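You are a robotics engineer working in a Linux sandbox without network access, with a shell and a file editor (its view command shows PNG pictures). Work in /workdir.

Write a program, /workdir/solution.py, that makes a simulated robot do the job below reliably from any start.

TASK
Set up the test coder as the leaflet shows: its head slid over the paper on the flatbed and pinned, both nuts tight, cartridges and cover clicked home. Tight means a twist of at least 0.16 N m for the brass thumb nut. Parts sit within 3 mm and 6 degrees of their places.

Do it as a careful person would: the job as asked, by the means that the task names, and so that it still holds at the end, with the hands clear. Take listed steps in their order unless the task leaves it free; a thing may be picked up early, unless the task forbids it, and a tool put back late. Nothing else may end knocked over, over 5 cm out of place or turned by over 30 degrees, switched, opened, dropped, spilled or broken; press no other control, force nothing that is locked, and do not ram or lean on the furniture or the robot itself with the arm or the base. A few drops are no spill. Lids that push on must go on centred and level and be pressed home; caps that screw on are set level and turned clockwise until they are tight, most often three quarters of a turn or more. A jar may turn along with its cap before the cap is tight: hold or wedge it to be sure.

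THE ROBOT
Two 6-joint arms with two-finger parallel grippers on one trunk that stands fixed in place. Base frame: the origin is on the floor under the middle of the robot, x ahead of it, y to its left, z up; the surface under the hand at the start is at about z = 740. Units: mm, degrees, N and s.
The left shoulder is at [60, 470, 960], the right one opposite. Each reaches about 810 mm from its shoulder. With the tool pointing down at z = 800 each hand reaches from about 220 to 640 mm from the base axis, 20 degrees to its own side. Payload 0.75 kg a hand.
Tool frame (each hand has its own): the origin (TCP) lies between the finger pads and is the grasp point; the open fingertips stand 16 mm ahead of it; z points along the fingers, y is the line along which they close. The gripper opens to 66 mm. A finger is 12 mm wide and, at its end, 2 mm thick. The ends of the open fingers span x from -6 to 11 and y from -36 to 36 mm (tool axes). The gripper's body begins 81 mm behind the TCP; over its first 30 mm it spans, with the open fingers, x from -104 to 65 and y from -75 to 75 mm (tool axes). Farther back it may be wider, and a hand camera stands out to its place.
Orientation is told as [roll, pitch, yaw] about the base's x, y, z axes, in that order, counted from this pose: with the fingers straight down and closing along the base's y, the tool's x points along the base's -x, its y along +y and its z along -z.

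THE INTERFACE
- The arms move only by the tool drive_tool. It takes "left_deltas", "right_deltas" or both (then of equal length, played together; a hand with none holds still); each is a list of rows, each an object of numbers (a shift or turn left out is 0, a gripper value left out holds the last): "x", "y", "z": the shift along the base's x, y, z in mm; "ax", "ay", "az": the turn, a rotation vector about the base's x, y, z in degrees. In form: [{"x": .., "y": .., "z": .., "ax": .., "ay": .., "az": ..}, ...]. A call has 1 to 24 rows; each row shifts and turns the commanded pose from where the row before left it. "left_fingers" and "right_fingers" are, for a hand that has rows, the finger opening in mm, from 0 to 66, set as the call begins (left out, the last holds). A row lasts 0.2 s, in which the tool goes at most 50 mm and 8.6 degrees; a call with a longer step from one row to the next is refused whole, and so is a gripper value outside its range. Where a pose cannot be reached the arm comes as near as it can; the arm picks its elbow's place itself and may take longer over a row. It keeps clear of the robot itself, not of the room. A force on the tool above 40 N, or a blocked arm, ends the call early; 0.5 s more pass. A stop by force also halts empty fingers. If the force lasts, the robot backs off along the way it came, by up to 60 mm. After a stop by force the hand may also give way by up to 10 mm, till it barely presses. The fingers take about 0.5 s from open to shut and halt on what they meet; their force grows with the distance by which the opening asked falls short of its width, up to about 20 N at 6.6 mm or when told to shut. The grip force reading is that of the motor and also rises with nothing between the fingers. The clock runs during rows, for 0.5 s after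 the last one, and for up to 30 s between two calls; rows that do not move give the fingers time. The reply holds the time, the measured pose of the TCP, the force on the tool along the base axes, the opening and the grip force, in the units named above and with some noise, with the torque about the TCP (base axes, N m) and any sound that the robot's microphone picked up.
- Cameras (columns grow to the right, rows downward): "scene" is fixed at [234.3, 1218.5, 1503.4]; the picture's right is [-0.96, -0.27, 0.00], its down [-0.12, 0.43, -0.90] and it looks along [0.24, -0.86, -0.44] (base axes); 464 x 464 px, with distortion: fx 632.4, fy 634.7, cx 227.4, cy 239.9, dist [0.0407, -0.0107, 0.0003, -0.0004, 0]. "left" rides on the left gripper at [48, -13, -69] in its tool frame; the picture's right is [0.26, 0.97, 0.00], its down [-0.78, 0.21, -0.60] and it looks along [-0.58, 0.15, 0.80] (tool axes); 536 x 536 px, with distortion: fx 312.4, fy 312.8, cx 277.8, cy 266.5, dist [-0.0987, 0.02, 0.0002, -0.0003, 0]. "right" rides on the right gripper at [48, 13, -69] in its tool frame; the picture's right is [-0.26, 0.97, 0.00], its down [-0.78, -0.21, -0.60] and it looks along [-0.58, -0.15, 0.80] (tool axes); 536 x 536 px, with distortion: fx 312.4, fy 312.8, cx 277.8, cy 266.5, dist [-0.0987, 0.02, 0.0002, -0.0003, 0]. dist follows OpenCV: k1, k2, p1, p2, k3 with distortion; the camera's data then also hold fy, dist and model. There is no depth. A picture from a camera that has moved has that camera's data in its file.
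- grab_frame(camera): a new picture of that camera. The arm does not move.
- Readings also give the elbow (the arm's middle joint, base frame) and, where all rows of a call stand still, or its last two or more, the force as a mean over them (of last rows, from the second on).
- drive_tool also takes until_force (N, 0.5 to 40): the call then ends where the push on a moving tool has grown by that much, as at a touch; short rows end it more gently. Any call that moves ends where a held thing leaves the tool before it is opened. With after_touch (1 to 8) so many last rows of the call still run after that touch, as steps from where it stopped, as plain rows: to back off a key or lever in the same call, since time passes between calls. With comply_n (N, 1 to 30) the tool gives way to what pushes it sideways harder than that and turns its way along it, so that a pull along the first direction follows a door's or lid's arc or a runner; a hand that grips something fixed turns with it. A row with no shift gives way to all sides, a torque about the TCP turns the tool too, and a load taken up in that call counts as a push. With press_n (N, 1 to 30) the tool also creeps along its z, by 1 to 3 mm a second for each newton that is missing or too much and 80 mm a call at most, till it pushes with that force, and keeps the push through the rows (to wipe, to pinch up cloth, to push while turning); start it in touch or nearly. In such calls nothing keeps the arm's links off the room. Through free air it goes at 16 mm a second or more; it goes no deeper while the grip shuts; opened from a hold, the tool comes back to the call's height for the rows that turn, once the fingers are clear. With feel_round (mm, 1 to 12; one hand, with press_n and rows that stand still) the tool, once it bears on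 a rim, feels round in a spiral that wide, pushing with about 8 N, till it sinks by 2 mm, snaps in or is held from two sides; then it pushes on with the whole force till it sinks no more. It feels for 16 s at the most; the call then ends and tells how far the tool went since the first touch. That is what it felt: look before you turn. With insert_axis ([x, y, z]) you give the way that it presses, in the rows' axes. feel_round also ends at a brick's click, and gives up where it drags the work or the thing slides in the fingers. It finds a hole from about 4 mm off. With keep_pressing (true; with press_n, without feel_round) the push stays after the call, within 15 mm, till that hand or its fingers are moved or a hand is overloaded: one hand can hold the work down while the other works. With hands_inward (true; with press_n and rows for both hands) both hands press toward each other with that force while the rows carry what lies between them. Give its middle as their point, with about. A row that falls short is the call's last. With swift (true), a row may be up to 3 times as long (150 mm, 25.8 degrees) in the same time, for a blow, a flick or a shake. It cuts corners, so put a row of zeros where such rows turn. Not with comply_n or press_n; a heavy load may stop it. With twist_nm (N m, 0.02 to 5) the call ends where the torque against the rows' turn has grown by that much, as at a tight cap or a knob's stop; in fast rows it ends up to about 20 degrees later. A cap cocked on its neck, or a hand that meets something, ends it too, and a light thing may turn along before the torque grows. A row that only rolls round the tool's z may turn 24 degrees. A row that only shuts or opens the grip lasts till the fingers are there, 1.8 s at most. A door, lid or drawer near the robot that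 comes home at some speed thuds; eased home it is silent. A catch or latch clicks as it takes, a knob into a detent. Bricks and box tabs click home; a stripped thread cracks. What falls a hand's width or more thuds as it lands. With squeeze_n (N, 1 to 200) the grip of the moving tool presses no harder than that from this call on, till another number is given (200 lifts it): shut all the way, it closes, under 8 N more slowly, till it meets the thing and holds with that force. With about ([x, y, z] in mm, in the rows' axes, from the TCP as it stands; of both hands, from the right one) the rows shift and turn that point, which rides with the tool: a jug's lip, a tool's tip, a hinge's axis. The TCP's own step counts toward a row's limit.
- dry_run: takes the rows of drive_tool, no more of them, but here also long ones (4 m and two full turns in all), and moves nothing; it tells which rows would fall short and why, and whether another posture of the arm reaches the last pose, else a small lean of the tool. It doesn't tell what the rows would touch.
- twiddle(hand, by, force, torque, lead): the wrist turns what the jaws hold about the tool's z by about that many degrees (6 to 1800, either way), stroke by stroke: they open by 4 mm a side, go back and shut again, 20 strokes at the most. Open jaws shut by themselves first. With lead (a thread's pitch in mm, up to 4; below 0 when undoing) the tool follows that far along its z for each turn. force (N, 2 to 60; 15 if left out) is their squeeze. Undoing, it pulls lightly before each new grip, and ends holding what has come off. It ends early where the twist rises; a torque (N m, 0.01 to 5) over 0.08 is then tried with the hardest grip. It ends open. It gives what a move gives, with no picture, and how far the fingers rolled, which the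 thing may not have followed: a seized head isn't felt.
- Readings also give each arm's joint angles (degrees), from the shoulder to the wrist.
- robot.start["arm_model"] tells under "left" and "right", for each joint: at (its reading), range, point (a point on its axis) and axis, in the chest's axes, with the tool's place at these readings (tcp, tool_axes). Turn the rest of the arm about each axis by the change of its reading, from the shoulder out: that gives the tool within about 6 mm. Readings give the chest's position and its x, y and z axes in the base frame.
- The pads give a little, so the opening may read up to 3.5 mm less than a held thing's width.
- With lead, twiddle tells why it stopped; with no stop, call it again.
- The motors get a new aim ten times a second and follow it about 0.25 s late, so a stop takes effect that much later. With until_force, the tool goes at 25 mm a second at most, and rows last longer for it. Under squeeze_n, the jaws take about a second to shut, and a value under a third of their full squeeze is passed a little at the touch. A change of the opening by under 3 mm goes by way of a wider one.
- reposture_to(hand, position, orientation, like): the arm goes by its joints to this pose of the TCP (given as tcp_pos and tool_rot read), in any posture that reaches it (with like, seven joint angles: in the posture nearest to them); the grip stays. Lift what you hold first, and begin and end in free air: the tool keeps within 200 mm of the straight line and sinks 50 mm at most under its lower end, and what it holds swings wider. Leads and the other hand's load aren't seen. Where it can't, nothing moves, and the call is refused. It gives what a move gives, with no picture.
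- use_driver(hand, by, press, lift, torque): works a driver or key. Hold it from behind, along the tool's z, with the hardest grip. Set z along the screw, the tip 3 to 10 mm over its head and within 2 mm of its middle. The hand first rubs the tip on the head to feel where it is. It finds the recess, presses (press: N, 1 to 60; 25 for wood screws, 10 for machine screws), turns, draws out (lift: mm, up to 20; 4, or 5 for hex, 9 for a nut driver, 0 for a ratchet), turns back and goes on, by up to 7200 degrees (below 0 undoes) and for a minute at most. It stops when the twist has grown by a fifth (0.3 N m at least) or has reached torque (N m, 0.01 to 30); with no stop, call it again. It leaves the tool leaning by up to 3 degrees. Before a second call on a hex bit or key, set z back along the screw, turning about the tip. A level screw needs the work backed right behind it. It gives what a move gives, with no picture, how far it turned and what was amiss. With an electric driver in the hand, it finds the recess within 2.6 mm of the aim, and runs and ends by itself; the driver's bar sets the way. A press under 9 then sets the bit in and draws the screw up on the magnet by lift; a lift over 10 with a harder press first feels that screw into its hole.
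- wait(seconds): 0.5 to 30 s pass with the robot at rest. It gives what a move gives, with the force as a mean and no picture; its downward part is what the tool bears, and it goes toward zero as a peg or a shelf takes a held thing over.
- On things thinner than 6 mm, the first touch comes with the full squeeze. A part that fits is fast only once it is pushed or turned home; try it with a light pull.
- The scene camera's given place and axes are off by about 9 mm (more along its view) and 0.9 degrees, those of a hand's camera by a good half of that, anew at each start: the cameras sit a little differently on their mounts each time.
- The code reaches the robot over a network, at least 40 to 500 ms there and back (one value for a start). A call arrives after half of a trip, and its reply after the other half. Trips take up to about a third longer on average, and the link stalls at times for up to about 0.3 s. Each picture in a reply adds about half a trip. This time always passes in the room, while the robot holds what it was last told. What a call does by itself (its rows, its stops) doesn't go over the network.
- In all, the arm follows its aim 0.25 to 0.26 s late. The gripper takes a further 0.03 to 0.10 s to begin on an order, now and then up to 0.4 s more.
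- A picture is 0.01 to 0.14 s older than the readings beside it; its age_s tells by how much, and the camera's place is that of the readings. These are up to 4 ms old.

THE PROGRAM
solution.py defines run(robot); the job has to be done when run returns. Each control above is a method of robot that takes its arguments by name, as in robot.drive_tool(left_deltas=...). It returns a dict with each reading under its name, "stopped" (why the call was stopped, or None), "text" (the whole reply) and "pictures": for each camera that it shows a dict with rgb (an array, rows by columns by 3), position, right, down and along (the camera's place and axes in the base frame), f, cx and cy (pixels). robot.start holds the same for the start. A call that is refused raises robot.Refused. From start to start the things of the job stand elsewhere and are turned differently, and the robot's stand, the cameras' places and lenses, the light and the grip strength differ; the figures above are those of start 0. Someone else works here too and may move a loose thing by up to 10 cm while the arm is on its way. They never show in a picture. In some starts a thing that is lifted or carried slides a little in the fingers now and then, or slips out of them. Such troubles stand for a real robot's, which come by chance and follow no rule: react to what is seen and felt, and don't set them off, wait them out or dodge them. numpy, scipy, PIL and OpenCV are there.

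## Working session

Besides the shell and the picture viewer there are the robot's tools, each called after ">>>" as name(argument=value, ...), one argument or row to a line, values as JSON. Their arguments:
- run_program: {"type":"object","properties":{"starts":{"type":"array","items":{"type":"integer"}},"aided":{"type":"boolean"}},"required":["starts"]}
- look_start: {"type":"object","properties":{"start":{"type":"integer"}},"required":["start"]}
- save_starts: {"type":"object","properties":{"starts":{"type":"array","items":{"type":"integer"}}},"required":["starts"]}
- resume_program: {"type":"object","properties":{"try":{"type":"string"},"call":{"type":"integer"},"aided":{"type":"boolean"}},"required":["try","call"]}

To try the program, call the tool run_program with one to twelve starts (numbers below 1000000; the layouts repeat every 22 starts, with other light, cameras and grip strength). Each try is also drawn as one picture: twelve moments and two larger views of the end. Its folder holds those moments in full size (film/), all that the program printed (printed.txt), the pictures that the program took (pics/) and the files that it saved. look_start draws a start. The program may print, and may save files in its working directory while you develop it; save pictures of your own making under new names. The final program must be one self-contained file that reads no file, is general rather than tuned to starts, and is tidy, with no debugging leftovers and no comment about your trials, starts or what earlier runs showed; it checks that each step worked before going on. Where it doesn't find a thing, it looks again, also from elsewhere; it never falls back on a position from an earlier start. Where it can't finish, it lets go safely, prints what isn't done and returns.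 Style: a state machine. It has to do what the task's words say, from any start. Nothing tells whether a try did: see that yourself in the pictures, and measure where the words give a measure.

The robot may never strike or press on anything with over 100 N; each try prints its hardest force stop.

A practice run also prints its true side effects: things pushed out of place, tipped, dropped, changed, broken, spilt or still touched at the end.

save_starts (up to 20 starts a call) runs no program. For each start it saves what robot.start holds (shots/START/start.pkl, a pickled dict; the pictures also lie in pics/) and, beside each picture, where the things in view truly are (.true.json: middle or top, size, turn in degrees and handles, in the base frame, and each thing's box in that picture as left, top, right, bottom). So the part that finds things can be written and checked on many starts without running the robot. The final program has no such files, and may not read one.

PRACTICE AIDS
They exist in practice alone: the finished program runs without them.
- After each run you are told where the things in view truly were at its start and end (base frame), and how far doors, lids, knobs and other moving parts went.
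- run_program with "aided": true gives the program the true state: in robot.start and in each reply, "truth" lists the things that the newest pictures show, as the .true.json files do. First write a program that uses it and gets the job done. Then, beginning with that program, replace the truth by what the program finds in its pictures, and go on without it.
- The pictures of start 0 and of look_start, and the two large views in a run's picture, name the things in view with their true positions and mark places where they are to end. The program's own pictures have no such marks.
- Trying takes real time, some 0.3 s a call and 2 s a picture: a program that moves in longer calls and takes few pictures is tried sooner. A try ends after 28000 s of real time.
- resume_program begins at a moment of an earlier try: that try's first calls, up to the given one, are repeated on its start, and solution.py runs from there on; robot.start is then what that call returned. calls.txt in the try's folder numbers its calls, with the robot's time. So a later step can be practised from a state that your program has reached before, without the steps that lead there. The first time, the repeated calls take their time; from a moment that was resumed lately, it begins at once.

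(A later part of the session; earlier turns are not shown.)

```bash
cd /workdir; sed -n 70,124p runs/020_start0/say.txt | cut -c1-200; echo; sed -n 130,166p runs/020_start14/say.txt | cut -c1-200
```

```text
[99] STATE fetch cpu 58
[99] FETCH thumb nut right cost 0.7 0.3 direct width 26 lean 0 [-19.6 118.2  31.5] 
[102]    orient 0.93 480 [-0.2  0.4 -0.2  0.   0.  -0. ]
[102]    sees thumb nut 0.83 0.85 108 [-0.8  0.5  0.2 -0.  -0.   1.3]
[105]   pick miss3 [-0.  -0.1 -0.5]  [-0.6 -0.7  2.1]
[106]   shut 25.1 of 26
[107]    held  0.84 78 [ 0.1  0.  -0.8  0.  -0.  -0. ] foot [ 0.1  0.  -0.3]
[109]    orient 0.90 340 [ 0.  -0.1 -0.  -0.  -0.   0. ]
[109] STATE carry cpu 62
[109] STATE fit cpu 62
[109] FIT thumb nut cost 0.3 lean 0 q [  48.6   41.8   77.1   -0.1   61.2 -132.6]
[112]    orient 0.94 234 [-0.  -0.1  0.1 -0.   0.  -0. ]
[115]    orient 0.96 184 [ 0.1  0.1 -0.2 -0.  -0.  -0. ]
[118]   NUT on [ 0.2 -0.2  5.3] [-4.  -4.1  0.8]
[119]   NUT turned [-0.  -0.3  4. ] [ 0.3  0.5 -0.4]
[120]   NUT pulled [-0.2 -0.6  5.5] [  4.4   5.6 -13.6]
[122] STATE choose cpu 63
[122] STATE tighten cpu 63
[126]    orient 0.88 219 [ 0.   0.   0.1 -0.   0.   0. ]
[128]   regrip [ 0.2 -1.2 -1.5] [-4.3 -2.8  1.6]
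[131]   STROKE 300 300 [-0.1 -0.3 10.4] [ 0.8  1.  -3.5] twist 0.09 24.3 None [(791.0, -117.0)]
[135]    orient 0.91 204 [ 0.1 -0.  -0.  -0.  -0.  -0. ]
[137]   regrip [1.7 0.9 1.1] [-3.2 -4.5  1.8]
[141]   STROKE 299 600 [-0.1 -1.1  9.4] [4.7 4.5 0.2] twist -0.01 24.7 None [(790.0, -57.0)]
[145]    orient 0.91 193 [-0.2  0.  -0.1 -0.   0.  -0. ]
[147]   regrip [0.1 1.5 0. ] [-4.3 -5.1  1.9]
[150]   STROKE 299 899 [-0.4 -1.   7. ] [ 5.   6.9 -3.2] twist 0.02 24.3 None [(789.0, 3.0)]
[154]    orient 0.92 204 [ 0.1  0.  -0.  -0.  -0.  -0. ]
[156]   regrip [-0.9 -0.1  0.1] [-4.2 -4.9  1.8]
[158]   STROKE 300 1198 [ 0.1 -0.7  7.9] [-7.  -8.4  5.3] twist 0.01 24.5 None [(788.0, 64.0)]
[162]    orient 0.93 199 [-0.  -0.1  0.1 -0.   0.   0. ]
[164]   regrip [-1.2 -1.8 -3.3] [-3.3 -3.8  0.4]
[168]   STROKE 169 1498 [-0.  -0.3  7.8] [ 6.7  6.7 -3.7] twist 0.02 24.6 None [(788.0, -106.0)]
[172]    orient 0.92 187 [-0.1 -0.  -0.2  0.  -0.  -0. ]
[174]   regrip [1.4 0.6 0. ] [-5.6 -5.3  1.5]
[178]   STROKE 169 1667 [-1.4 -0.8  8.8] [-6.1 -7.  -0.9] twist 0.09 25.2 None [(787.0, 85.0)]
[182]    orient 0.93 194 [ 0.   0.   0.1  0.  -0.   0. ]
[184]   regrip [ 0.3 -1.   0.8] [0.7 0.8 2.6]
[186]   STROKE 169 1836 [-0.2 -0.2  7.4] [2.7 2.5 5.2] twist 0.09 24.4 None [(787.0, -80.0)]
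[190]    orient 0.94 203 [ 0.1  0.   0.  -0.  -0.   0. ]
[192]   regrip [-0.9 -1.1  0.5] [1.3 1.2 2.3]
[195]   STROKE 169 2006 [-0.4 -0.   7.1] [-6.3 -7.4  2.6] twist 0.03 25.1 None [(786.0, 113.0)]
[199]    orient 0.94 189 [0.  0.1 0.  0.  0.  0. ]
[201]   regrip [0.5 0.3 1.4] [-2.5 -3.3  1.7]
[202]     REPLY ['stopped in row 14 (right hand): the torque grew by the amount asked; the commanded pose is now the measured one']
[203]   STROKE 69 2175 [ 6.7 -9.5  8.5] [-1.8 -1.5 -2.9] twist -0.21 18.6 stopped in row 14 (right hand): the torque grew by the amoun [(786.0, 104.0)]
[203] TROUBLE the nut is not between the fingers
[203] STATE recover cpu 65
[205] STATE choose cpu 65
[205] STATE tighten cpu 65
[210]    orient 0.89 207 [-0.1  0.3 -0.1  0.  -0.  -0. ]
[212]   regrip [-1.  -1.4 -1.9] [-1.  -2.1  0.3]
[217]     REPLY ['stopped in row 8 (right hand): the held thing left the tool; the commanded pose is now the measured one']
[218]   STROKE 69 300 [ 11.  -11.4  11.9] [-2.4 -2.7  0.3] twist 0.00 0.2 stopped in row 8 (right hand): the held thing left the tool; [(786.0, 104.0)]
[218] TROUBLE the nut is not between the fingers

[218]    orient 0.92 256 [ 0.2 -0.1 -0.   0.   0.  -0. ]
[221]   NUT on [0.2 0.1 5.9] [-1.2 -2.4 -0.6]
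[222]   NUT turned [0.2 0.1 5.2] [3.3 1.8 6.4]
[223]   NUT pulled [-0.   0.1  5.8] [  2.6   2.7 -20.6]
[225] STATE choose cpu 62
[225] STATE tighten cpu 62
[229]    orient 0.87 337 [-0.1 -0.2 -0.1 -0.   0.   0. ]
[231]   regrip [-0.3  1.1  0.7] [0.6 0.2 3.5]
[233]   STROKE 300 300 [-0.  -0.2 10.5] [-0.3 -0.8  0.8] twist 0.02 24.6 None [(786.0, 8.0), (791.0, 64.0)]
[237]    orient 0.88 332 [ 0.1  0.1  0.   0.  -0.  -0. ]
[239]   regrip [0.1 0.7 0.1] [-3.3 -3.2  1.2]
[241]   STROKE 299 600 [0.7 1.1 9.5] [-1.3 -1.4  0.8] twist 0.04 24.3 None [(786.0, 8.0), (790.0, 124.0)]
[245]    orient 0.90 334 [-0.1  0.   0.1  0.   0.  -0. ]
[247]   regrip [ 0.2  0.2 -0. ] [-4.3 -4.5  1. ]
[249]   STROKE 299 899 [0.2 0.2 8.9] [-3.  -3.2  0.1] twist 0.06 24.6 None [(786.0, 8.0), (789.0, -175.0)]
[253]    orient 0.88 298 [-0.1 -0.1 -0.1 -0.   0.   0. ]
[255]   regrip [-0.  -0.2  0.2] [-2.5 -2.2  2.3]
[257]   STROKE 299 1198 [0.4 0.  7.9] [-0.6 -0.1  9.8] twist 0.09 24.7 None [(786.0, 8.0), (788.0, -116.0)]
[261]    orient 0.90 310 [ 0.2  0.1  0.1  0.  -0.  -0. ]
[263]   regrip [1.4 1.3 0.8] [0.5 1.9 2.3]
[266]   STROKE 170 1497 [-0.2 -0.3 10.4] [-0.6 -1.4 -5.5] twist 0.07 24.4 None [(786.0, 8.0), (788.0, 73.0)]
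[270]    orient 0.90 343 [0. 0. 0. 0. 0. 0.]
[272]   regrip [ 0.8  0.4 -0.4] [-3.7 -4.7  1.2]
[274]   STROKE 170 1667 [-0.4 -0.2  6.9] [-3.6 -4.1  2.1] twist 0.07 25.1 None [(786.0, 8.0), (787.0, -97.0)]
[278]    orient 0.90 324 [-0.1  0.   0.   0.   0.  -0. ]
[280]   regrip [ 0.3 -0.3 -0.2] [-3.8 -4.8  1.5]
[282]   STROKE 170 1836 [-0.  -0.   6.8] [-1.1 -0.7  1. ] twist 0.08 25.0 None [(786.0, 8.0), (787.0, 95.0)]
[286]    orient 0.91 327 [ 0.   0.1 -0.   0.  -0.  -0. ]
[288]   regrip [-0.   0.2 -0.7] [-2.9 -4.6  2.4]
[289]     REPLY ['stopped in row 23 (right hand): the torque grew by the amount asked; the commanded pose is now the measured one']
[290]   STROKE 168 2006 [-0.2 -0.3  6.5] [ 0.9 -0.1  1.3] twist -0.06 24.3 stopped in row 23 (right hand): the torque grew by the amoun [(786.0, 8.0), (786.0, -71.0)]
[294]    orient 0.90 334 [ 0.1 -0.2 -0.1 -0.  -0.   0. ]
[296]   regrip [ 0.4 -0.   0.1] [-3.8 -3.3  2.1]
[297]     REPLY ['stopped in row 13 (right hand): the torque grew by the amount asked; the commanded pose is now the measured one']
[298]   STROKE 67 2174 [ 7.4 -9.6  7.5] [-1.8 -0.5 -0.3] twist -0.34 18.3 stopped in row 13 (right hand): the torque grew by the amoun [(786.0, 8.0), (786.0, -75.0)]
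[298] TROUBLE the nut is not between the fingers
[298] STATE recover cpu 64
```

```bash
cd /workdir; cat src/p5_arm.py; cat dev/rec.py
```

```text
from p4_things import *  # local
# ---------------------------------------------------------------------------------------------
# The arms: kinematics, calibration against the coder, and moves that allow for joint friction.
# Joint vectors hold the six joints that move, as the motors read them.
# ---------------------------------------------------------------------------------------------

LINKS = np.array([305.9, 300.05, 199.8])
ELBOW_BEND = 11.22
JOINT_LOW = np.array([-170, -95, 22, -150, 14, -171])
JOINT_HIGH = np.array([170, 69, 165, 150, 122, 171])
PLAY = np.array([0.12, 0.74, 0.42, 0.16, 0.16, 0.17])
SCATTER = np.array([0.08, 0.14, 0.25, 0.11, 0.16, 0.11])
GIVE = np.array([0.15, 0.15, 0.14, 0.6, 0.6, 0.6])
FINGERS_DOWN = np.diag([-1.0, 1.0, -1.0])
ROW_SHIFT, ROW_TURN, ROW_ROLL, ROWS_A_CALL = 48.0, 8.3, 22.0, 24
BLOCKED = 4.2


def about(axis, angle):
    """Rotation matrices about the x (0), y (1) or z axis (2), for an array of angles."""
    c, s = np.cos(angle * RAD), np.sin(angle * RAD)
    R = np.zeros(np.shape(angle) + (3, 3))
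    i, j = (axis + 1) % 3, (axis + 2) % 3
    R[..., axis, axis], R[..., i, i], R[..., j, j], R[..., i, j], R[..., j, i] = 1, c, c, -s, s
    return R


class Chain:
    """An arm's links at the joint vectors q, in the robot's base frame."""

    def __init__(self, q, side, links=LINKS):
        q = np.moveaxis(np.asarray(q, float), -1, 0)
        plane = about(2, side * q[0])
        forearm = plane @ about(1, q[1] + q[2])
        rolled = forearm @ about(2, side * q[3])
        R = rolled @ about(1, q[4]) @ about(2, side * q[5])
        self.shoulder = np.array([60, -470 * side, 960.0]) + 0 * R[..., 0]
        self.elbow = self.shoulder + links[0] * (plane @ about(1, q[1] + ELBOW_BEND))[..., 2]
        self.wrist = self.elbow + links[1] * forearm[..., 2]
        self.tool = np.zeros(R.shape[:-2] + (4, 4))
        self.tool[..., :3, :3], self.tool[..., :3, 3], self.tool[..., 3, 3] = R, self.wrist + links[2] * R[..., 2], 1
        self.axes = np.stack([side * plane[..., 2], plane[..., 1], plane[..., 1], side * forearm[..., 2],
                              rolled[..., 1], side * R[..., 2]], -2)
        self.pivots = np.stack([self.shoulder, self.shoulder, self.elbow] + [self.wrist] * 3, -2)

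    def torques(self, force, place):
        """The torque (N m) at each joint of a force on the hand."""
        return (np.cross(place[..., None, :] - self.pivots, force) * self.axes).sum(-1) / 1000

    def sag(self):
        """How far the arm's weight takes each joint from its aim."""
        weight = -7.85 * EZ
        upper = self.torques(weight, 0.32 * self.shoulder + 0.68 * self.elbow) * (1, 1, 0, 0, 0, 0)
        lower = self.torques(weight, 0.45 * self.elbow + 0.55 * self.wrist) * (1, 1, 1, 0, 0, 0)
        hand = self.torques(weight, (self.tool @ (-8, 0, -125, 1))[..., :3])
        return GIVE * (upper + lower + hand)


def solve(T, side, links=LINKS):
    """Joint vectors for tool poses in the robot's base frame; not a number where out of reach."""
    R = T[..., :3, :3]
    x, y, z = np.moveaxis(T[..., :3, 3] - links[2] * R[..., 2] - (60, -470 * side, 960), -1, 0)
    heading, rise, span = np.arctan2(y, x) / RAD, np.arctan2(np.hypot(x, y), z) / RAD, np.sqrt(x * x + y * y + z * z)
    with np.errstate(invalid="ignore"):
        upper = rise - np.arccos((links[0] ** 2 + span ** 2 - links[1] ** 2) / (2 * links[0] * span)) / RAD
        lower = rise + np.arccos((links[1] ** 2 + span ** 2 - links[0] ** 2) / (2 * links[1] * span)) / RAD
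    W = np.swapaxes(about(2, heading) @ about(1, lower), -1, -2) @ R
    return np.stack([side * heading, upper - ELBOW_BEND, lower - upper + ELBOW_BEND,
                     side * np.arctan2(W[..., 1, 2], W[..., 0, 2]) / RAD,
                     np.arccos(np.clip(W[..., 2, 2], -1, 1)) / RAD,
                     side * np.arctan2(W[..., 2, 1], -W[..., 2, 0]) / RAD], -1)


def differences(A, B):
    """Like `difference`, for rows of poses."""
    turns = Rotation.from_matrix(A[:, :3, :3] @ np.swapaxes(B[:, :3, :3], 1, 2)).as_rotvec(degrees=True)
    return np.c_[A[:, :3, 3] - B[:, :3, 3], turns]


def between(A, B, shares):
    """Poses on the straight way from A to B."""
    step = difference(B, A)
    return np.array([displaced(A, share * step) for share in shares])


def eased(rows):
    """Shares of the way at the end of each row, for a move that starts and stops gently."""
    speeds = np.minimum(1, np.minimum(np.arange(1, rows + 1) / 1.5, np.arange(rows, 0, -1) / 2.5))
    return np.cumsum(speeds) / speeds.sum()


class Calibration:
    """Where the tool truly is, in the coder's frame, at given joint readings.

    It is learnt from sightings: camera poses found by fitting the coder's shape to pictures. The
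    unknowns are the base's pose, the joints' offsets, the links' lengths and the camera's mount.
    """

    SPREAD = np.r_[60, 60, 4, 0.35, 0.35, 5, 1.2, 0.6, 0.7, 2.8, 2.5, 2.5, 1.2, 1.2, 1.0, 0.6, 0.4, 0.6, 0.2, 0.2, 0.2]
    READING_NOISE = np.diag(np.square([0.4, 0.4, 0.4, 0.08, 0.08, 0.08]))

    def __init__(self, side, mount):
        self.side, self.rough_mount, self.rough_base = side, mount, np.eye(4)
        self.values = np.zeros(21)
        self.sightings = []
        self.adopt(self.values)

    def adopt(self, values):
        self.base = displaced(self.rough_base, values[:6])
        self.offsets, self.links = values[6:12], LINKS + values[12:15]
        self.mount = displaced(self.rough_mount, values[15:])

    def place(self, base=None, mount=None):
        self.rough_base = self.rough_base if base is None else base
        self.rough_mount = self.rough_mount if mount is None else mount
        self.adopt(self.values)
        if self.sightings:
            self.refit()

    def chain(self, q):
        return Chain(q + self.offsets, self.side, self.links)

    def tool(self, q):
        return self.base @ self.chain(q).tool

    def joints(self, T):
        return solve(inverse(self.base) @ T, self.side, self.links) - self.offsets

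    def learn(self, q, camera, covariance):
        self.sightings.append((q, camera, np.linalg.cholesky(np.linalg.inv(covariance + self.READING_NOISE)).T))
        self.refit()

    def refit(self):
        q, cameras, whiten = (np.array(column) for column in zip(*self.sightings[-80:]))

        def misfit(values):
            self.adopt(values)
            return np.einsum("nij,nj->ni", whiten, differences(self.tool(q) @ self.mount, cameras))

        for _ in range(2):
            now = misfit(self.values)
            J = np.stack([(misfit(self.values + 0.01 * e) - now) / 0.01 for e in np.eye(21)], -1).reshape(-1, 21)
            w = np.repeat(1 / (1 + (now ** 2).sum(1) / 50) ** 0.5 if len(q) > 3 else np.ones(len(q)), 6)
            normal = J.T @ (J * w[:, None]) + np.diag(self.SPREAD ** -2)
            self.values = self.values - np.linalg.solve(normal, J.T @ (w * now.ravel()) + self.values / self.SPREAD ** 2)
        self.adopt(self.values)


class Arm:
    """Drives one arm. Poses given to it are true tool poses in the coder's frame.

    A joint only moves once its aim leads it by its play. So every move first takes up the play in
    the direction of travel, and the estimate of the aim is corrected by how the joints follow it.
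    """

    def __init__(self, robot, name):
        self.robot, self.name, self.side = robot, name, 1 if name == "right" else -1
        self.calibration = Calibration(self.side, MOUNTS[name])
        self.trim = np.zeros(6)
        self.has_clicked = False
        self.take(robot.start)
        self.forget_aim()

    def take(self, reply):
        R = Rotation.from_euler("xyz", reply[self.name + "_tool_rot"], degrees=True).as_matrix()
        by_motors = np.delete(np.array(reply[self.name + "_joint angles"], float), 2)
        by_pose = solve(pose(reply[self.name + "_tcp_pos"], R @ FINGERS_DOWN), self.side)
        self.q = by_pose if np.abs(by_pose - by_motors).max() < 0.5 else by_motors
        self.force = np.array(reply[self.name + "_contact_force"], float)
        self.twist = float(reply[self.name + "_moment"][2])
        self.opening = float(reply[self.name + "_gripper_width"])
        self.has_clicked = self.has_clicked or any(sound in str(reply.get("heard")) for sound in ("snap", "click"))
        self.reply = reply

    def forget_aim(self):
        self.aim = Chain(self.q - Chain(self.q, self.side).sag(), self.side).tool
        self.doubt = (2 * PLAY + 0.3) ** 2
        self.ways = np.zeros(6)

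    @property
    def tool(self):
        return displaced(self.calibration.tool(self.q), self.trim)

    def joints(self, T):
        return self.calibration.joints(displaced(T, -self.trim))

    def slack(self):
        """How far each joint's aim leads it."""
        return np.nan_to_num(solve(self.aim, self.side) - self.q + Chain(self.q, self.side).sag())

    @property
    def is_blocked(self):
        return self.force[2] > BLOCKED

    def send(self, aims, fingers=None, row_turn=ROW_TURN, **options):
        """Plays the aims as rows. Tells whether all of them were played."""
        rows = []
        for aim in aims:
            step = difference(aim, self.aim)
            parts = int(max(np.linalg.norm(step[:3]) / ROW_SHIFT, np.linalg.norm(step[3:]) / row_turn)) + 1
            rows += [dict(zip(("x", "y", "z", "ax", "ay", "az"), np.round(step / parts, 4).tolist()))] * parts
            self.aim = aim
        if fingers is not None:
            options[self.name + "_fingers"] = float(np.clip(fingers, 0, OPEN))
        for first in range(0, len(rows), ROWS_A_CALL):
            self.take(self.robot.drive_tool(**{self.name + "_deltas": rows[first:first + ROWS_A_CALL]}, **options))
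            if self.reply["stopped"]:
                self.forget_aim()
                return False
        return True

    def aims_along(self, path, pushes=None):
        """Aims that take the joints along the path, and the way each joint last goes."""
        path = np.vstack([self.q, path])
        ways, slacks = np.zeros(6), []
        last = path[0].copy()
        for k in range(1, len(path)):
            ahead = path[min(k + 1, len(path) - 1)] - last
            moving = np.abs(ahead) > 0.025
            ways[moving], last[moving] = np.sign(ahead[moving]), path[k, moving]
            slacks.append(ways * PLAY)
        chain = Chain(path, self.side)
        aims = path - chain.sag() + np.array(slacks[:1] + slacks)
        if pushes is not None:
            forces = np.vstack([np.zeros(3), pushes]) @ self.calibration.base[:3, :3]
            aims += GIVE * chain.torques(forces[:, None], chain.tool[:, :3, 3])
        aims[:, 2] = np.maximum(aims[:, 2], ELBOW_BEND + 3)
        return list(Chain(aims, self.side).tool), ways

    def follow(self, path, free=True, rest=0, pushes=None, fingers=None):
        """Goes along a path of joint vectors; in free air the arm learns where its aim is."""
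        before = self.q
        aims, ways = self.aims_along(path, pushes)
        if not self.send(aims + aims[-1:] * rest, fingers):
            return False
        self.doubt += np.minimum(0.4, 0.05 + 0.01 * np.abs(self.q - before).sum()) ** 2 + (0.2 * PLAY * (ways - self.ways)) ** 2
        self.ways = np.where(ways == 0, self.ways, ways)
        if free and not self.is_blocked:
            self.correct_aim(ways, before)
        return True

    def correct_aim(self, ways, before):
        """A joint that has moved trails its aim by its play, and none trails it by more."""
        slack, moved = self.slack(), self.q - before
        ways = np.where(ways == 0, np.sign(moved) * (np.abs(moved) > SCATTER), ways)
        trailing = np.where(ways == 0, np.clip(slack, -PLAY, PLAY), ways * PLAY)
        gain = self.doubt / (self.doubt + SCATTER ** 2)
        self.doubt *= 1 - gain * np.abs(ways)
        self.aim = Chain(self.q - Chain(self.q, self.side).sag() + slack + gain * (trailing - slack), self.side).tool

    def swing(self, stops, speed=1.0, fingers=None):
        """Goes through the given joint vectors, all joints in step between one and the next."""
        corners = np.vstack([self.q, stops])
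        path = np.vstack([np.linspace(a, b, 12, endpoint=False) for a, b in zip(corners, corners[1:])] + [corners[-1]])
        tools = Chain(path, self.side).tool
        steps = differences(tools[1:], tools[:-1])
        rows = np.maximum(np.linalg.norm(steps[:, :3], axis=1) / ROW_SHIFT, np.linalg.norm(steps[:, 3:], axis=1) / ROW_TURN)
        rows = np.r_[0, np.cumsum(rows + 1e-6)]
        marks = rows[-1] * eased(int(rows[-1] / (0.95 * speed) + 2.5))
        return self.follow(np.stack([np.interp(marks, rows, joint) for joint in path.T], 1), rest=1, fingers=fingers)

    def line_to(self, goal, step):
        """Joint vectors on the straight way to a pose, about `step` mm apart."""
        start, way = self.tool, difference(goal, self.tool)
        rows = int(max(np.linalg.norm(way[:3]) / step, np.linalg.norm(way[3:]) / 5) + 1.5)
        path = np.array([self.joints(T) for T in between(start, goal, eased(rows))])
        return path[np.isfinite(path).all(1)]

    def glide(self, goal, step=12.0, free=True, rest=1, fingers=None):
        """Goes straight to a pose."""
        path = self.line_to(goal, step)
        return len(path) > 0 and self.follow(path, free, rest, fingers=fingers)

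    def rub(self, point, shifts, forces):
        """Shifts a point that rides with the tool while it bears down with these forces.

        The wrist alone moves it sideways, since a turn of the shoulder or the elbow would upset the force.
        """
        chain, base = self.calibration.chain(self.q), self.calibration.base[:3, :3]
        slopes = np.c_[np.cross(chain.axes, apply(chain.tool, point) - chain.pivots) @ base.T * RAD, chain.axes[:, 2]]
        slopes *= np.array([0, 1, 0, 1, 1, 1])[:, None]
        path = self.q + shifts @ np.linalg.solve(slopes @ slopes.T + 0.05 * np.eye(6), slopes[:, :3]).T
        path[:, 1] = np.maximum.accumulate(np.maximum(path[:, 1], self.q[1] + 0.03))
        return self.follow(path, False, 1, np.outer(np.broadcast_to(forces, len(path)), -EZ))

    def ease(self):
        """Takes the load off the hand: the aim goes to the middle of each joint's play."""
        self.ways = np.zeros(6)
        self.send([Chain(self.q - Chain(self.q, self.side).sag(), self.side).tool])

    def roll(self, angle, step=ROW_ROLL, fingers=None, **options):
        """Turns the hand about its own axis, once the fingers have gone to their opening."""
        aims = [self.aim @ spin(share * angle) for share in np.linspace(0, 1, int(abs(angle) / step) + 2)[1:]]
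        return self.send([self.aim] * (0 if fingers is None else 4) + aims, fingers, ROW_ROLL + 1, **options)

    def miss(self, goal, point=TIP):
        """How far a point that rides with the tool lies from where it would at the goal."""
        return apply(self.tool, point) - apply(goal, point)

    def settle(self, goal, tolerance=0.5, point=TIP, tries=4):
        """Corrects until the point lies within the tolerance of where it would at the goal."""
        for _ in range(tries):
            if np.linalg.norm(self.miss(goal, point) * (1, 1, 0.5)) < tolerance or not self.glide(goal, 4.0):
                break
        return np.linalg.norm(self.miss(goal, point) * (1, 1, 0.5)) < 2 * tolerance

    def set_fingers(self, opening, **options):
        self.send([self.aim] * 2, opening, **options)
from p12_job import *  # local
# ---- development wrapper (not part of the final program) ----
import pickle, time, traceback
np.set_printoptions(precision=1,suppress=True,linewidth=200)
class Recorder:
    def __init__(s,robot):
        s._r=robot; s.start=robot.start; s.Refused=robot.Refused; s.log=[('start',{},s._strip(robot.start),0)]; s.notes=[]; s.t0=time.time(); s.views=[]; s.last=robot.start
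    def _strip(s,r):
        r=dict(r); r['pictures']={c:{k:v for k,v in p.items() if k!='rgb'} for c,p in r.get('pictures',{}).items()}; return r
    def __getattr__(s,name):
        def call(**k):
            r=getattr(s._r,name)(**k); s.log.append((name,k,s._strip(r),time.time()-s.t0)); s.last=r
            odd=[l for l in r.get('text','').split('\n') if not l.startswith(('left','right','chest','time_s','stops so far'))] if name=='drive_tool' else None
            if odd: say('    REPLY',odd)
            return r
        return call
    def flush(s,keep=0):
        while len(s.views)>keep:
            c,h,v,m,q,x=s.views.pop(0)
            s.done.append(dict(call=c,hand=h,pose=v.pose,opening=v.opening,mount=m,q=q,table_tone=v.table_tone,**{a:getattr(v,a,None) for a in('share','expected','held_fit','target')},**x))
    done=[]
    def save(s):
        s.flush(); pickle.dump((s.log,s.notes,s.done),open('log.pkl','wb'))
REC=None
def say(*a):
    with open('say.txt','a') as f: print('[%d]'%(len(REC.log)-1),*a,file=f)
_view_of=Hand.view_of
def view_of(s,picture):
    v=_view_of(s,picture)
    p=s.part; REC.flush(24)
    REC.views.append((len(REC.log)-1 if picture is not REC.start['pictures'].get(s.name) else 0,s.name,v,s.calibration.mount,s.q,dict(head_y=s.scene.head_y,held=None if p is None else (p.kind.name,p.pose),parts=[(x.kind.name,x.pose,x.seat is not None) for x in s.scene.parts if x.holder is None],leaflet=s.scene.leaflet)))
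    return v
Hand.view_of=view_of
def main(robot): Job(robot).run()
def run(robot):
    global REC
    REC=Recorder(robot)
    try: main(REC)
    except Exception: traceback.print_exc(file=__import__('sys').stdout); say('CRASH',traceback.format_exc())
    finally: REC.save(); print('calls',len(REC.log),'pics',len(REC.done),'real',round(time.time()-REC.t0),'cpu',round(time.process_time()))
def nut_truth(h):
    r=h.robot.grab_frame(camera=h.name)
    return [(t['centre'][2], t['yaw']) for t in r.get('truth') or [] if 'nut' in t['name'] and t['centre'][2] > 770]
def nut_probe(h):
    if getattr(REC,'probed',0) or not REC.start.get('truth'): return
    REC.probed=1; out=[]; q0=h.q[5]
    for k in range(9):
        h.roll(0.01 if k==0 else 1.5); out.append((round(abs(h.q[5]-q0),1),h.twist,[y for z,y in nut_truth(h)]))
    say('  PROBE',*out)
```

```bash
cd /workdir; for s in 2 3 4 6 7 13 14 15 16 17 18; do echo "=== $s"; grep -E "PROBE" runs/020_start$s/say.txt | cut -c1-330;  grep -E "STROKE" runs/020_start$s/say.txt | grep stopped | sed -E 's/stopped in row [0-9]+ \((right|left) hand\): //' | head -6 | cut -c1-170; done; grep -l twiddle -r dev tools runs/*/calls.txt | head
```

```text
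=== 2
[226]   STROKE 20 2175 [-0.5 -0.6  6.8] [-1.9  2.  -0.2] twist -0.08 25.0 the torque grew by the amount  [(786.0, 4.0)]
[234]   STROKE 23 2196 [-0.2 -0.9  7.9] [-0.8  1.2 -3.7] twist -0.11 24.8 the torque grew by the amount  [(786.0, 3.0)]
[336]   STROKE 30 2176 [-2.5 -0.1  6.5] [-1.5 -1.5 -0.5] twist -0.09 24.8 the torque grew by the amount [(786.0, 3.0), (786.0, -17.0)]
[344]   STROKE 37 2206 [ 7.1 -1.3  8. ] [0.6 2.1 0.5] twist -0.30 23.3 the torque grew by the amount [(786.0, 3.0), (786.0, -23.0)]
=== 3
[186]   STROKE 50 2178 [ 5.7 -3.5  6.8] [ 0.3 -0.4  0. ] twist -0.19 23.1 the torque grew by the amoun [(786.0, 143.0)]
[195]   STROKE 16 2228 [1.8 0.5 8.7] [ 0.3 -1.2 -0.1] twist -0.14 24.2 the torque grew by the amount [(786.0, 143.0)]
[313]   STROKE 36 2178 [-0.3  0.1  7.2] [-1.8 -0.9 -1.5] twist -0.12 24.5 the torque grew by the amount [(786.0, 144.0), (786.0, 19.0)]
[321]   STROKE 12 2214 [0.3 0.1 7. ] [-0.6  0.7 -3. ] twist -0.14 24.5 the torque grew by the amount [(786.0, 144.0), (786.0, 13.0)]
=== 4
[175]   STROKE 29 2174 [-0.2  0.2  6. ] [-0.9  0.1  0.3] twist -0.10 24.6 the torque grew by the amount [(786.0, -142.0)]
[186]   STROKE 35 2204 [ 7.3 -1.7  8.2] [ 0.1  1.9 -2.3] twist -0.37 23.3 the torque grew by the amount [(786.0, -148.0)]
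[283]   STROKE 63 2174 [ 6.6 -7.9  8.5] [ 0.8 -0.1  0.3] twist -0.11 20.4 the torque grew by the amoun [(786.0, 78.0), (786.0, -148.0)]
[291]   STROKE 121 2237 [ -4.  -17.3   8. ] [0.4 0.  1.8] twist 0.00 0.0 the held thing left the tool [(786.0, 77.0), (786.0, -148.0)]
[302]   STROKE 138 300 [-4.1 -5.8  8. ] [-2.4 -1.8  4.1] twist -0.48 22.6 the torque grew by the amoun [(786.0, 72.0), (786.0, -148.0)]
[310]   STROKE 19 438 [ 0.9 -0.  10.2] [ 0.6 -0.8 -0.3] twist -0.11 24.6 the torque grew by the amount [(786.0, 72.0), (786.0, -148.0)]
=== 6
[224]   STROKE 31 2177 [ 3.6 -0.2  6.3] [1.7 2.4 0.6] twist -0.12 24.3 the torque grew by the amount [(786.0, 75.0)]
[235]   STROKE 3 2208 [-1.  -0.1  6.2] [0.2 0.9 0.5] twist -0.02 24.6 the torque grew by the amount [(786.0, 71.0)]
[372]   STROKE 25 2177 [-0.5  0.   6.6] [0.5 2.  0. ] twist -0.22 24.3 the torque grew by the amount [(786.0, -85.0), (786.0, 71.0)]
[382]   STROKE 3 2202 [2.8 1.1 6.8] [ 2.5  2.5 -3.1] twist -0.20 24.4 the torque grew by the amount [(786.0, -87.0), (786.0, 71.0)]
=== 7
[202]   STROKE 27 300 [ 5.4  0.2 12.3] [1.5 3.  0.5] twist -0.28 23.9 the torque grew by the amount [(786.0, 111.0)]
[211]   STROKE 6 327 [-0.3  0.1 10.2] [1.1 3.  1.9] twist -0.17 24.9 the torque grew by the amount [(786.0, 112.0)]
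[306]   STROKE 26 2177 [2.6 0.3 7.4] [ 0.7  0.7 -1.3] twist -0.09 24.7 the torque grew by the amount [(786.0, 112.0), (786.0, -105.0)]
[315]   STROKE 34 2203 [ 6.9 -1.1  7.4] [ 1.9  2.2 -2.3] twist -0.07 23.3 the torque grew by the amount [(786.0, -114.0)]
=== 13
[182]   STROKE 21 2176 [-0.4 -0.2  7.1] [2.3 2.4 0.1] twist -0.20 24.4 the torque grew by the amount [(786.0, 73.0)]
[192]   STROKE 24 2197 [ 0.5 -0.1  7.5] [1.  0.1 1.2] twist -0.14 24.7 the torque grew by the amount [(786.0, 71.0)]
[300]   STROKE 52 2175 [ 0.6 -1.1  7.8] [ 0.7  1.4 -0.2] twist -0.20 24.7 the torque grew by the amoun [(786.0, 71.0), (786.0, 148.0)]
[308]   STROKE 76 2227 [  3.7 -11.2   6.5] [-2.6 -1.5  3.6] twist -0.29 19.2 the torque grew by the amoun [(786.0, 71.0), (786.0, 145.0)]
[319]   STROKE 140 300 [-10.5 -14.1   9.9] [ 0.1 -0.1  5.5] twist -0.04 0.2 the held thing left the tool [(786.0, 71.0), (786.0, 145.0)]
[330]   STROKE 48 300 [13.  -9.9 12.2] [1.4 0.6 0.3] twist 0.05 0.1 the held thing left the tool; [(786.0, 71.0), (786.0, 143.0)]
=== 14
[193]   STROKE 66 2176 [ 6.6 -5.9  8.5] [2.3 1.8 1.1] twist -0.16 21.7 the torque grew by the amoun [(786.0, 14.0)]
[201]   STROKE 5 2242 [-0.2 -0.4  6.4] [ 0.2 -0.3  1.2] twist -0.06 24.9 the torque grew by the amount [(786.0, 8.0)]
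[290]   STROKE 168 2006 [-0.2 -0.3  6.5] [ 0.9 -0.1  1.3] twist -0.06 24.3 the torque grew by the amoun [(786.0, 8.0), (786.0, -71.0)]
[298]   STROKE 67 2174 [ 7.4 -9.6  7.5] [-1.8 -0.5 -0.3] twist -0.34 18.3 the torque grew by the amoun [(786.0, 8.0), (786.0, -75.0)]
[309]   STROKE 147 300 [ -6.6 -16.4  10. ] [-0.5 -0.7  0. ] twist 0.04 0.0 the held thing left the tool [(786.0, 8.0), (786.0, -78.0)]
[323]   STROKE 138 300 [ -6.4 -16.1  10.2] [ 0.2 -0.3  3. ] twist -0.03 0.0 the held thing left the tool [(786.0, 8.0), (786.0, -79.0)]
=== 15
[294]   STROKE 19 2175 [-0.1 -0.4  6.8] [-0.8  2.5 -0.8] twist -0.17 24.1 the torque grew by the amount  [(786.0, 1.0)]
[306]   STROKE 21 2193 [-0.4 -1.1  9.5] [-1.9  3.2  0.4] twist -0.13 24.2 the torque grew by the amount  [(786.0, 0.0)]
[401]   STROKE 168 2007 [0.6 0.2 6.4] [-1.7 -1.  -1.1] twist 0.00 24.4 the torque grew by the amoun [(786.0, -58.0), (786.0, 0.0)]
[409]   STROKE 14 2175 [-2.  -0.4  7. ] [-1.2 -2.3 -0.9] twist -0.21 24.3 the torque grew by the amount [(786.0, -63.0), (786.0, 0.0)]
=== 16
[188]   STROKE 32 2174 [-0.2 -3.8  7.3] [-0.2 -0.6  2.4] twist -0.23 24.1 the torque grew by the amount  [(786.0, -159.0)]
[196]   STROKE 25 2206 [ 0.3 -2.3  7.6] [-1.2  0.9 -0.7] twist -0.10 24.2 the torque grew by the amount  [(786.0, -159.0)]
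[314]   STROKE 21 2175 [-0.2 -0.4  7.6] [-1.5  0.5 -0.2] twist -0.09 24.4 the torque grew by the amount  [(786.0, -159.0), (786.0, 127.0)]
[322]   STROKE 36 2196 [-2.4 -4.3  8.2] [-0.1  0.3 -1. ] twist -0.26 23.8 the torque grew by the amount  [(786.0, -159.0), (786.0, 128.0)]
=== 17
[198]   STROKE 29 2176 [-1.  -1.4  7.3] [ 2.2 -2.   0.8] twist -0.24 24.4 the torque grew by the amount  [(786.0, 112.0)]
[208]   STROKE 5 2205 [ 0.1 -1.7  7.1] [-0.5  1.4 -3.5] twist -0.20 24.1 the torque grew by the amount  [(786.0, 108.0)]
[309]   STROKE 53 2178 [-2.3  1.3  7.6] [-3.4 -3.4 -3.3] twist -0.19 24.1 the torque grew by the amoun [(786.0, 108.0), (786.0, -7.0)]
[319]   STROKE 24 2231 [1.3 0.1 8.7] [0.5 0.6 0.1] twist -0.11 24.4 the torque grew by the amount [(786.0, 108.0), (786.0, -8.0)]
=== 18
[197]   STROKE 20 2174 [ 0.2 -0.   7.4] [-0.9 -0.2 -0.2] twist -0.19 24.2 the torque grew by the amount  [(786.0, -134.0)]
[205]   STROKE 22 2193 [ 0.1 -1.   7.7] [-0.5  1.1 -0.8] twist -0.12 24.4 the torque grew by the amount  [(786.0, -134.0)]
[333]   STROKE 31 2175 [1.2 2.6 6.1] [ 3.4 -3.2  0.8] twist -0.30 24.5 the torque grew by the amount  [(786.0, -134.0), (786.0, -96.0)]
[341]   STROKE 5 2205 [ 0.2 -1.   7.9] [1.5 0.4 1.3] twist -0.29 24.2 the torque grew by the amount  [(786.0, -134.0), (786.0, -101.0)]
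runs/013_start1/calls.txt
runs/013_start12/calls.txt
runs/013_start8/calls.txt
runs/013_start9/calls.txt
```

```bash
cd /workdir; cat src/p12_job.py
```

```text
from p11_handling import *  # local
# ---------------------------------------------------------------------------------------------
# The job, as a state machine. Each state is a method that returns the next state.
# ---------------------------------------------------------------------------------------------

REGRASP_COST, ROUGH_COST, HOPELESS = 3.0, 4.0, 50.0
MOST_TROUBLES, MOST_RESTINGS, MOST_SLIDES = 8, 8, 10
WITHIN_REACH = np.array([(170.0, 780.0), (-720.0, 740.0)])
HEAD_GRIPS = (((RAIL_X, 0, 116), EX, 40, 0.5), ((HOLDER_X, 31, 60), EX, 49), ((HOLDER_X, -31, 60), EX, 49),
              ((HOLDER_X, RING_Y, 60), EX, 29))
HEAD_GRASPS = [grasp for grip in HEAD_GRIPS for grasp in grasps_round(*grip) if grasp.pose[2, 2] < -0.3]


def cells_of(area, pitch):
    """Points just above the table or the flatbed, all over an area."""
    cells = grid(*(np.arange(low, high + 1, pitch) for low, high in area), [12])
    return cells + np.outer(ground(cells), EZ)


class Job:
    def __init__(self, robot):
        self.robot, self.scene = robot, Scene()
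        self.hands = [Handler(robot, name, self.scene) for name in ("left", "right")]
        self.hands[0].other, self.hands[1].other = self.hands[::-1]
        self.seat, self.part, self.move = None, None, NO_MOVE
        self.is_direct, self.stance = False, None
        self.lost_at = None
        self.unchecked = [seat for seat in SEATS if seat.is_on_head]
        self.tried = []
        self.troubles, self.restings, self.slides = (collections.Counter() for _ in range(3))

    def run(self):
        state = self.survey
        while state is not None:
            say('STATE', state.__name__, 'cpu %.0f' % time.process_time())  # dev
            try:
                state = state()
            except (Trouble, self.robot.Refused) as trouble:
                say('TROUBLE', trouble)  # dev
                state = self.after(trouble, state)

    def after(self, trouble, state):
        """The state that follows a trouble."""
        if isinstance(trouble, Missing):
            self.scene.parts.remove(trouble.part)
            self.lost_at = trouble.place
        self.troubles[self.seat] += 1
        if self.troubles[self.seat] <= MOST_TROUBLES and state != self.survey:
            return self.recover
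        print("Giving up:", trouble)
        return self.report if state == self.give_up else self.give_up

    def survey(self):
        """Finds the coder, calibrates both arms against it and finds the loose parts."""
        scene, left = self.scene, self.hands[0]
        views = {hand: [hand.view_of(self.robot.start["pictures"][hand.name])] for hand in self.hands}
        for hand in self.hands:
            hand.find_own_mount(views[hand])
        if not left.find_coder(views[left][0]):
            for posture in left.outlooks(330)[::7]:
                left.travel(posture, OPEN)
                if left.find_coder(left.snap()):
                    break
            else:
                raise Trouble("the coder is not to be seen")
        scene.is_found = True
        left.other.calibration.place(left.calibration.base)
        area = WITHIN_REACH + left.calibration.base[:2, 3:]
        cells = cells_of(area + ((70, -40), (80, -60)), 33)
        need = np.full(len(cells), 2.0)
        for hand in self.hands:
            for view in itertools.islice(hand.look_round(cells, need), 6):
                views[hand].append(view)
                if scene.leaflet is None and len(views[hand]) > 3:
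                    leaflet, match = find_leaflet(views[hand], scene.coder())
                    scene.leaflet = leaflet if match > 0.6 else None
            hand.set_fingers(24)
            views[hand].append(hand.look())
            hand.find_own_mount(views[hand])
            for view in views[hand]:
                view.pose = hand.calibration.tool(view.q) @ hand.calibration.mount
            hand.table_tone[:] = table_tone(views[hand], cells - 11 * EZ, scene.coder().solids + scene.solids())
        views = views[left] + views[left.other]
        scene.table = table_extent(views, scene, area)
        scene.parts.append(Part(ROLLER, ROLLER_IN_RACK))
        find_parts(views, scene, scene.table)
        say('table', scene.table.ravel(), 'leaflet', None if scene.leaflet is None else to_vector(scene.leaflet), [(p.kind.name, p.middle) for p in scene.parts])  # dev
        return self.choose

    def open_seats(self):
        parts = [self.scene.part_in(seat) for seat in SEATS]
        return [seat for seat, part in zip(SEATS, parts) if part is None or part.needs_turning]

    def choose(self):
        """Goes on with the first of the leaflet's steps that is not done."""
        scene = self.scene
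        if not self.open_seats():
            return self.inspect
        self.seat = self.open_seats()[0]
        if self.lost_at is not None:
            return self.search
        if scene.part_in(self.seat) is not None:
            return self.tighten
        if self.seat.kind is PIN and abs(scene.head_y) > 1:
            return self.look_ahead if self.unchecked else self.slide
        return self.fetch if scene.loose(self.seat.kind) else self.search

    def search(self):
        """Looks for a missing part: where it was lost first, then all over the table."""
        scene, count = self.scene, len(self.scene.parts)
        areas = [(scene.table, 33, 300), (scene.table, 33, 230)]
        if self.lost_at is not None:
            near = np.clip(self.lost_at[:2, None] + (-140, 140), scene.table[:, :1], scene.table[:, 1:])
            areas.insert(0, (near, 16, 220))
        self.lost_at = None

        def is_over():
            return len(scene.parts) > count and (scene.loose(self.seat.kind) or scene.part_in(self.seat))

        for area, pitch, height in areas:
            cells, views = cells_of(area, pitch), []
            need = np.full(len(cells), 2.5)
            for hand in sorted(self.hands, key=lambda each: each.side * apply(inverse(each.calibration.base), cells).mean(0)[1]):
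                for view in itertools.islice(hand.look_round(cells, need, height), 6):
                    views.append(view)
                    if len(views) > 1:
                        find_parts(views[-4:], scene, area, witnesses=2)
                    if is_over():
                        say('found', [(p.kind.name, p.middle, p.pose[2, 2]) for p in scene.parts[count:]])  # dev
                        return self.choose
            find_parts(views, scene, area)
            find_lodged(views, scene, self.seat)
            if is_over():
                say('found late', [(p.kind.name, p.middle, p.pose[2, 2]) for p in scene.parts[count:]])  # dev
                return self.choose
        self.troubles[self.seat] += MOST_TROUBLES // 2
        raise Trouble("the " + self.seat.name + " is not to be found")

    def ways_to_seat(self, part):
        scene = self.scene.with_head_at(0) if abs(self.scene.head_y) > 1 and self.seat.is_on_head else self.scene
        obstacles, place = scene.obstacles(part), scene.place_of(self.seat)
        moves = [move for hand in self.hands for move in seat_moves(hand, obstacles, place, self.seat, part.kind.grasps)]
        if cheapest(moves).cost == np.inf:
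            raise Trouble("there is no way to fit the " + self.seat.name)
        return [move for move in moves if move.cost < np.inf]

    def ways_to_take(self, part, scene):
        """The moves that can take a part: true grasps, or else one rough grasp. What failed before costs more."""
        obstacles = scene.obstacles(part)
        moves = [move for hand in self.hands for move in pick_moves(hand, obstacles, part.kind, part.pose, part.kind.grasps)]
        moves = [move for move in moves if move.cost < np.inf]
        for move, tool in itertools.product(moves, self.tried):
            move.cost += 2.0 * (np.linalg.norm(difference(move.tool, tool) * (0.5, 0.5, 0.5, 1, 1, 1)) < 15)
        if cheapest(moves).cost > 2 * ROUGH_COST:
            rough = cheapest([rough_move(hand, obstacles, part, len(self.tried)) for hand in self.hands])
            if rough.cost + ROUGH_COST < min(cheapest(moves).cost, HOPELESS):
                return [rough]
        return moves

    def best_way_to_take(self, part, may_fit):
        """The cost of a part up to its seat, whether it gets there without a rest, and the move to take it with."""
        moves, onward = self.ways_to_take(part, self.scene), self.ways_to_seat(part)
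        detour = REGRASP_COST * (1 + self.restings[self.seat])
        if not moves or moves[0].grasp.is_rough:
            return cheapest(moves).cost + ROUGH_COST + 2 * detour, False, cheapest(moves)
        then = {(way.hand, way.grasp): way.cost for way in onward if may_fit}
        options = [(move.cost + then.get((move.hand, move.grasp), np.inf), True, move) for move in moves]
        if min(option[0] for option in options) > cheapest(onward).cost + cheapest(moves).cost + detour:
            relay = Relay(self.scene, self.scene.lasting_obstacles(part), part.kind, onward)
            for move in sorted(moves, key=lambda move: move.cost)[:70]:
                if move.cost + detour + relay.then.min() < min(option[0] for option in options):
                    options.append((move.cost + detour + relay.estimate(move.hand, move.grasp), False, move))
        return min(options, key=lambda option: option[0])

    def look_ahead(self):
        """Before the head is slid, moves out a part that it would then put out of reach."""
        scene, self.seat = self.scene, self.unchecked[0]
        for part in scene.loose(self.seat.kind) if self.restings[self.seat] + self.troubles[self.seat] < 3 else ():
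            later = cheapest(self.ways_to_take(part, scene.with_head_at(0))).cost
            if later > 10 and cheapest(self.ways_to_take(part, scene)).cost < later - 2:
                return self.fetch
        self.unchecked.pop(0)
        return self.choose

    def fetch(self):
        """Takes up a part for the seat at hand."""
        may_fit = not self.seat.is_on_head or abs(self.scene.head_y) <= 1 or not self.scene.loose(PIN)
        for attempt in range(4):
            (cost, self.is_direct, self.move), self.part = min(
                ((self.best_way_to_take(part, may_fit), part) for part in self.scene.loose(self.seat.kind)),
                key=lambda option: option[0][0])
            if cost == np.inf or self.restings[self.seat] > MOST_RESTINGS:
                self.troubles[self.seat] += MOST_TROUBLES // 2
                raise Trouble("there is no way to take the " + self.seat.name)
            say('FETCH', self.seat.kind.name, self.move.hand.name, 'cost %.1f %.1f' % (cost, self.move.cost), 'rough' if self.move.grasp.is_rough else 'direct' if self.is_direct else 'staged', 'width', self.move.grasp.width, 'lean %.0f' % angle_between(self.move.tool[:3, 2], -EZ), self.part.middle, getattr(self.move, 'trial', ''))  # dev
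            self.tried.append(self.move.tool)
            goal = self.move.hand.line_up(self.part, self.move)
            if goal is not None:
                self.stance = self.part.kind.resting(self.part.pose[:3, :3]) if self.move.grasp.is_rough else None
                self.move.hand.pick(self.part, self.move, goal)
                return self.carry
            self.tried.pop()
        raise Trouble("the " + self.seat.name + " does not lie as it seemed to")

    def carry(self):
        """Decides where the held part goes: to its seat, or to a place where it can be taken anew."""
        hand, seat, scene = self.part.holder, self.seat, self.scene
        for grasp in (hand.grasp(), hand.grip) if self.is_direct else ():
            (self.move,) = seat_moves(hand, scene.obstacles(), scene.place_of(seat), seat, [grasp])
            if self.move.cost < np.inf:
                return self.fit
        return self.rest

    def resting_move(self, hand, onward):
        relay = Relay(self.scene, self.scene.lasting_obstacles(), hand.part.kind, onward, self.stance)
        move = cheapest([relay.best_move(hand, grasp) for grasp in (hand.grasp(), hand.grip)])
        if move.cost == np.inf:
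            raise Trouble("there is nowhere to set the " + hand.part.kind.name + " down")
        return move

    def rest(self):
        """Sets the held part down."""
        hand = self.part.holder
        self.move = self.resting_move(hand, self.ways_to_seat(self.part))
        say('REST cost %.1f' % self.move.cost, to_vector(self.move.place), 'lean %.0f' % angle_between(self.move.tool[:3, 2], -EZ))  # dev
        self.restings[self.seat] += 1
        hand.set_down(self.move)
        return self.choose

    def fit(self):
        """Seats the held part. Should that fail, it is set down and taken anew."""
        say('FIT', self.seat.kind.name, 'cost %.1f' % self.move.cost, 'lean %.0f' % angle_between(self.move.tool[:3, 2], -EZ), 'q', self.move.hand.joints(self.move.tool))  # dev
        hand, self.is_direct = self.move.hand, False
        hand.fit(self.seat, self.move.place)
        self.tried.clear()
        if self.seat.clicks:
            hand.withdraw()
        elif not self.part.needs_turning:
            hand.check_seated(self.part)
        return self.choose

    def tighten(self):
        nut = self.scene.part_in(self.seat)
        hand = min(self.hands, key=lambda each: np.linalg.norm(apply(each.tool, TIP) - nut.middle))
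        if np.linalg.norm((apply(hand.tool, TIP) - nut.middle) * (1, 1, 0.2)) > 15 or angle_between(hand.tool[:3, 2], -EZ) > 10:
            move = cheapest(self.ways_to_seat(nut))
            hand, hand.width = move.hand, move.grasp.width
            hand.travel(hand.joints(raised(move.tool, HOVER)), OPEN)
        hand.tighten(nut.pose)
        nut.needs_turning = False
        return self.choose

    def slide(self):
        """Slides the head toward its place over the paper, as far as one grip allows."""
        scene, start = self.scene, self.scene.head_y
        self.slides[self.seat] += 1
        for share in (1, 0.6, 0.35) if self.slides[self.seat] <= MOST_SLIDES else ():
            target = start * (1 - share)
            move = cheapest([head_move(hand, scene, target, grasp) for hand in self.hands for grasp in HEAD_GRASPS])
            if move.cost < (7 if share == 1 else np.inf):
                say('SLIDE', move.hand.name, 'cost %.1f' % move.cost, 'to', target, 'width', move.grasp.width, 'lean %.0f' % angle_between(move.tool[:3, 2], -EZ))  # dev
                move.hand.slide_head(move, target)
                return self.choose
        self.troubles[self.seat] += MOST_TROUBLES
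        raise Trouble("the head cannot be slid over the paper")

    def recover(self):
        """Gets the hands into free air after a trouble."""
        for hand in self.hands:
            if not hand.is_parked:
                if hand.part is None:
                    hand.set_fingers(hand.opening + LET_GO)
                if apply(hand.tool, TIP)[2] < CARRIAGE_TOP + HOVER:
                    hand.withdraw()
                if self.seat.kind is PIN:
                    hand.measure_head(hand.look(with_head=False))
        return self.choose if all(hand.part is None for hand in self.hands) else self.carry

    def inspect(self):
        """Looks the finished coder over; a part that has left its seat is looked for and fitted again."""
        scene, hand = self.scene, min(self.hands, key=lambda each: each.is_parked)
        parts = [part for part in scene.parts if part.kind in (ROLLER, PIN, COVER, EYE)]
        tops = np.array([apply(part.pose, (part.kind.height + 3) * EZ) for part in parts])
        views = list(itertools.islice(hand.look_round(tops, np.full(len(tops), 2.0), 260), 2))
        for part in parts:
            fit, excess = fit_seated(views, part.seat, part.pose, scene.coder().solids + scene.solids(part))
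            say('  INSPECT', part.kind.name, '%.2f %.0f excess %.1f' % (fit.share, fit.expected, excess))  # dev
            if fit.share < 0.3 and fit.expected > 40:
                raise Missing(part, part.middle)
        return self.finish

    def finish(self):
        for hand in self.hands:
            hand.park()
        return self.report

    def give_up(self):
        """Sets down what is held and takes the hands away."""
        for hand in self.hands:
            if hand.part is not None:
                hand.set_down(self.resting_move(hand, [Move(0.0, hand, grasp=hand.grip)]))
            elif not hand.is_parked and self.scene.is_found:
                hand.set_fingers(hand.opening + LET_GO)
                hand.withdraw()
        return self.finish() if self.scene.is_found else self.report

    def report(self):
        undone = [seat.name for seat in self.open_seats()] + ["head over the paper"] * int(abs(self.scene.head_y) > 3)
        print("Not done: " + ", ".join(undone) if undone else "The coder is set up.")


def run(robot):
    Job(robot).run()
```

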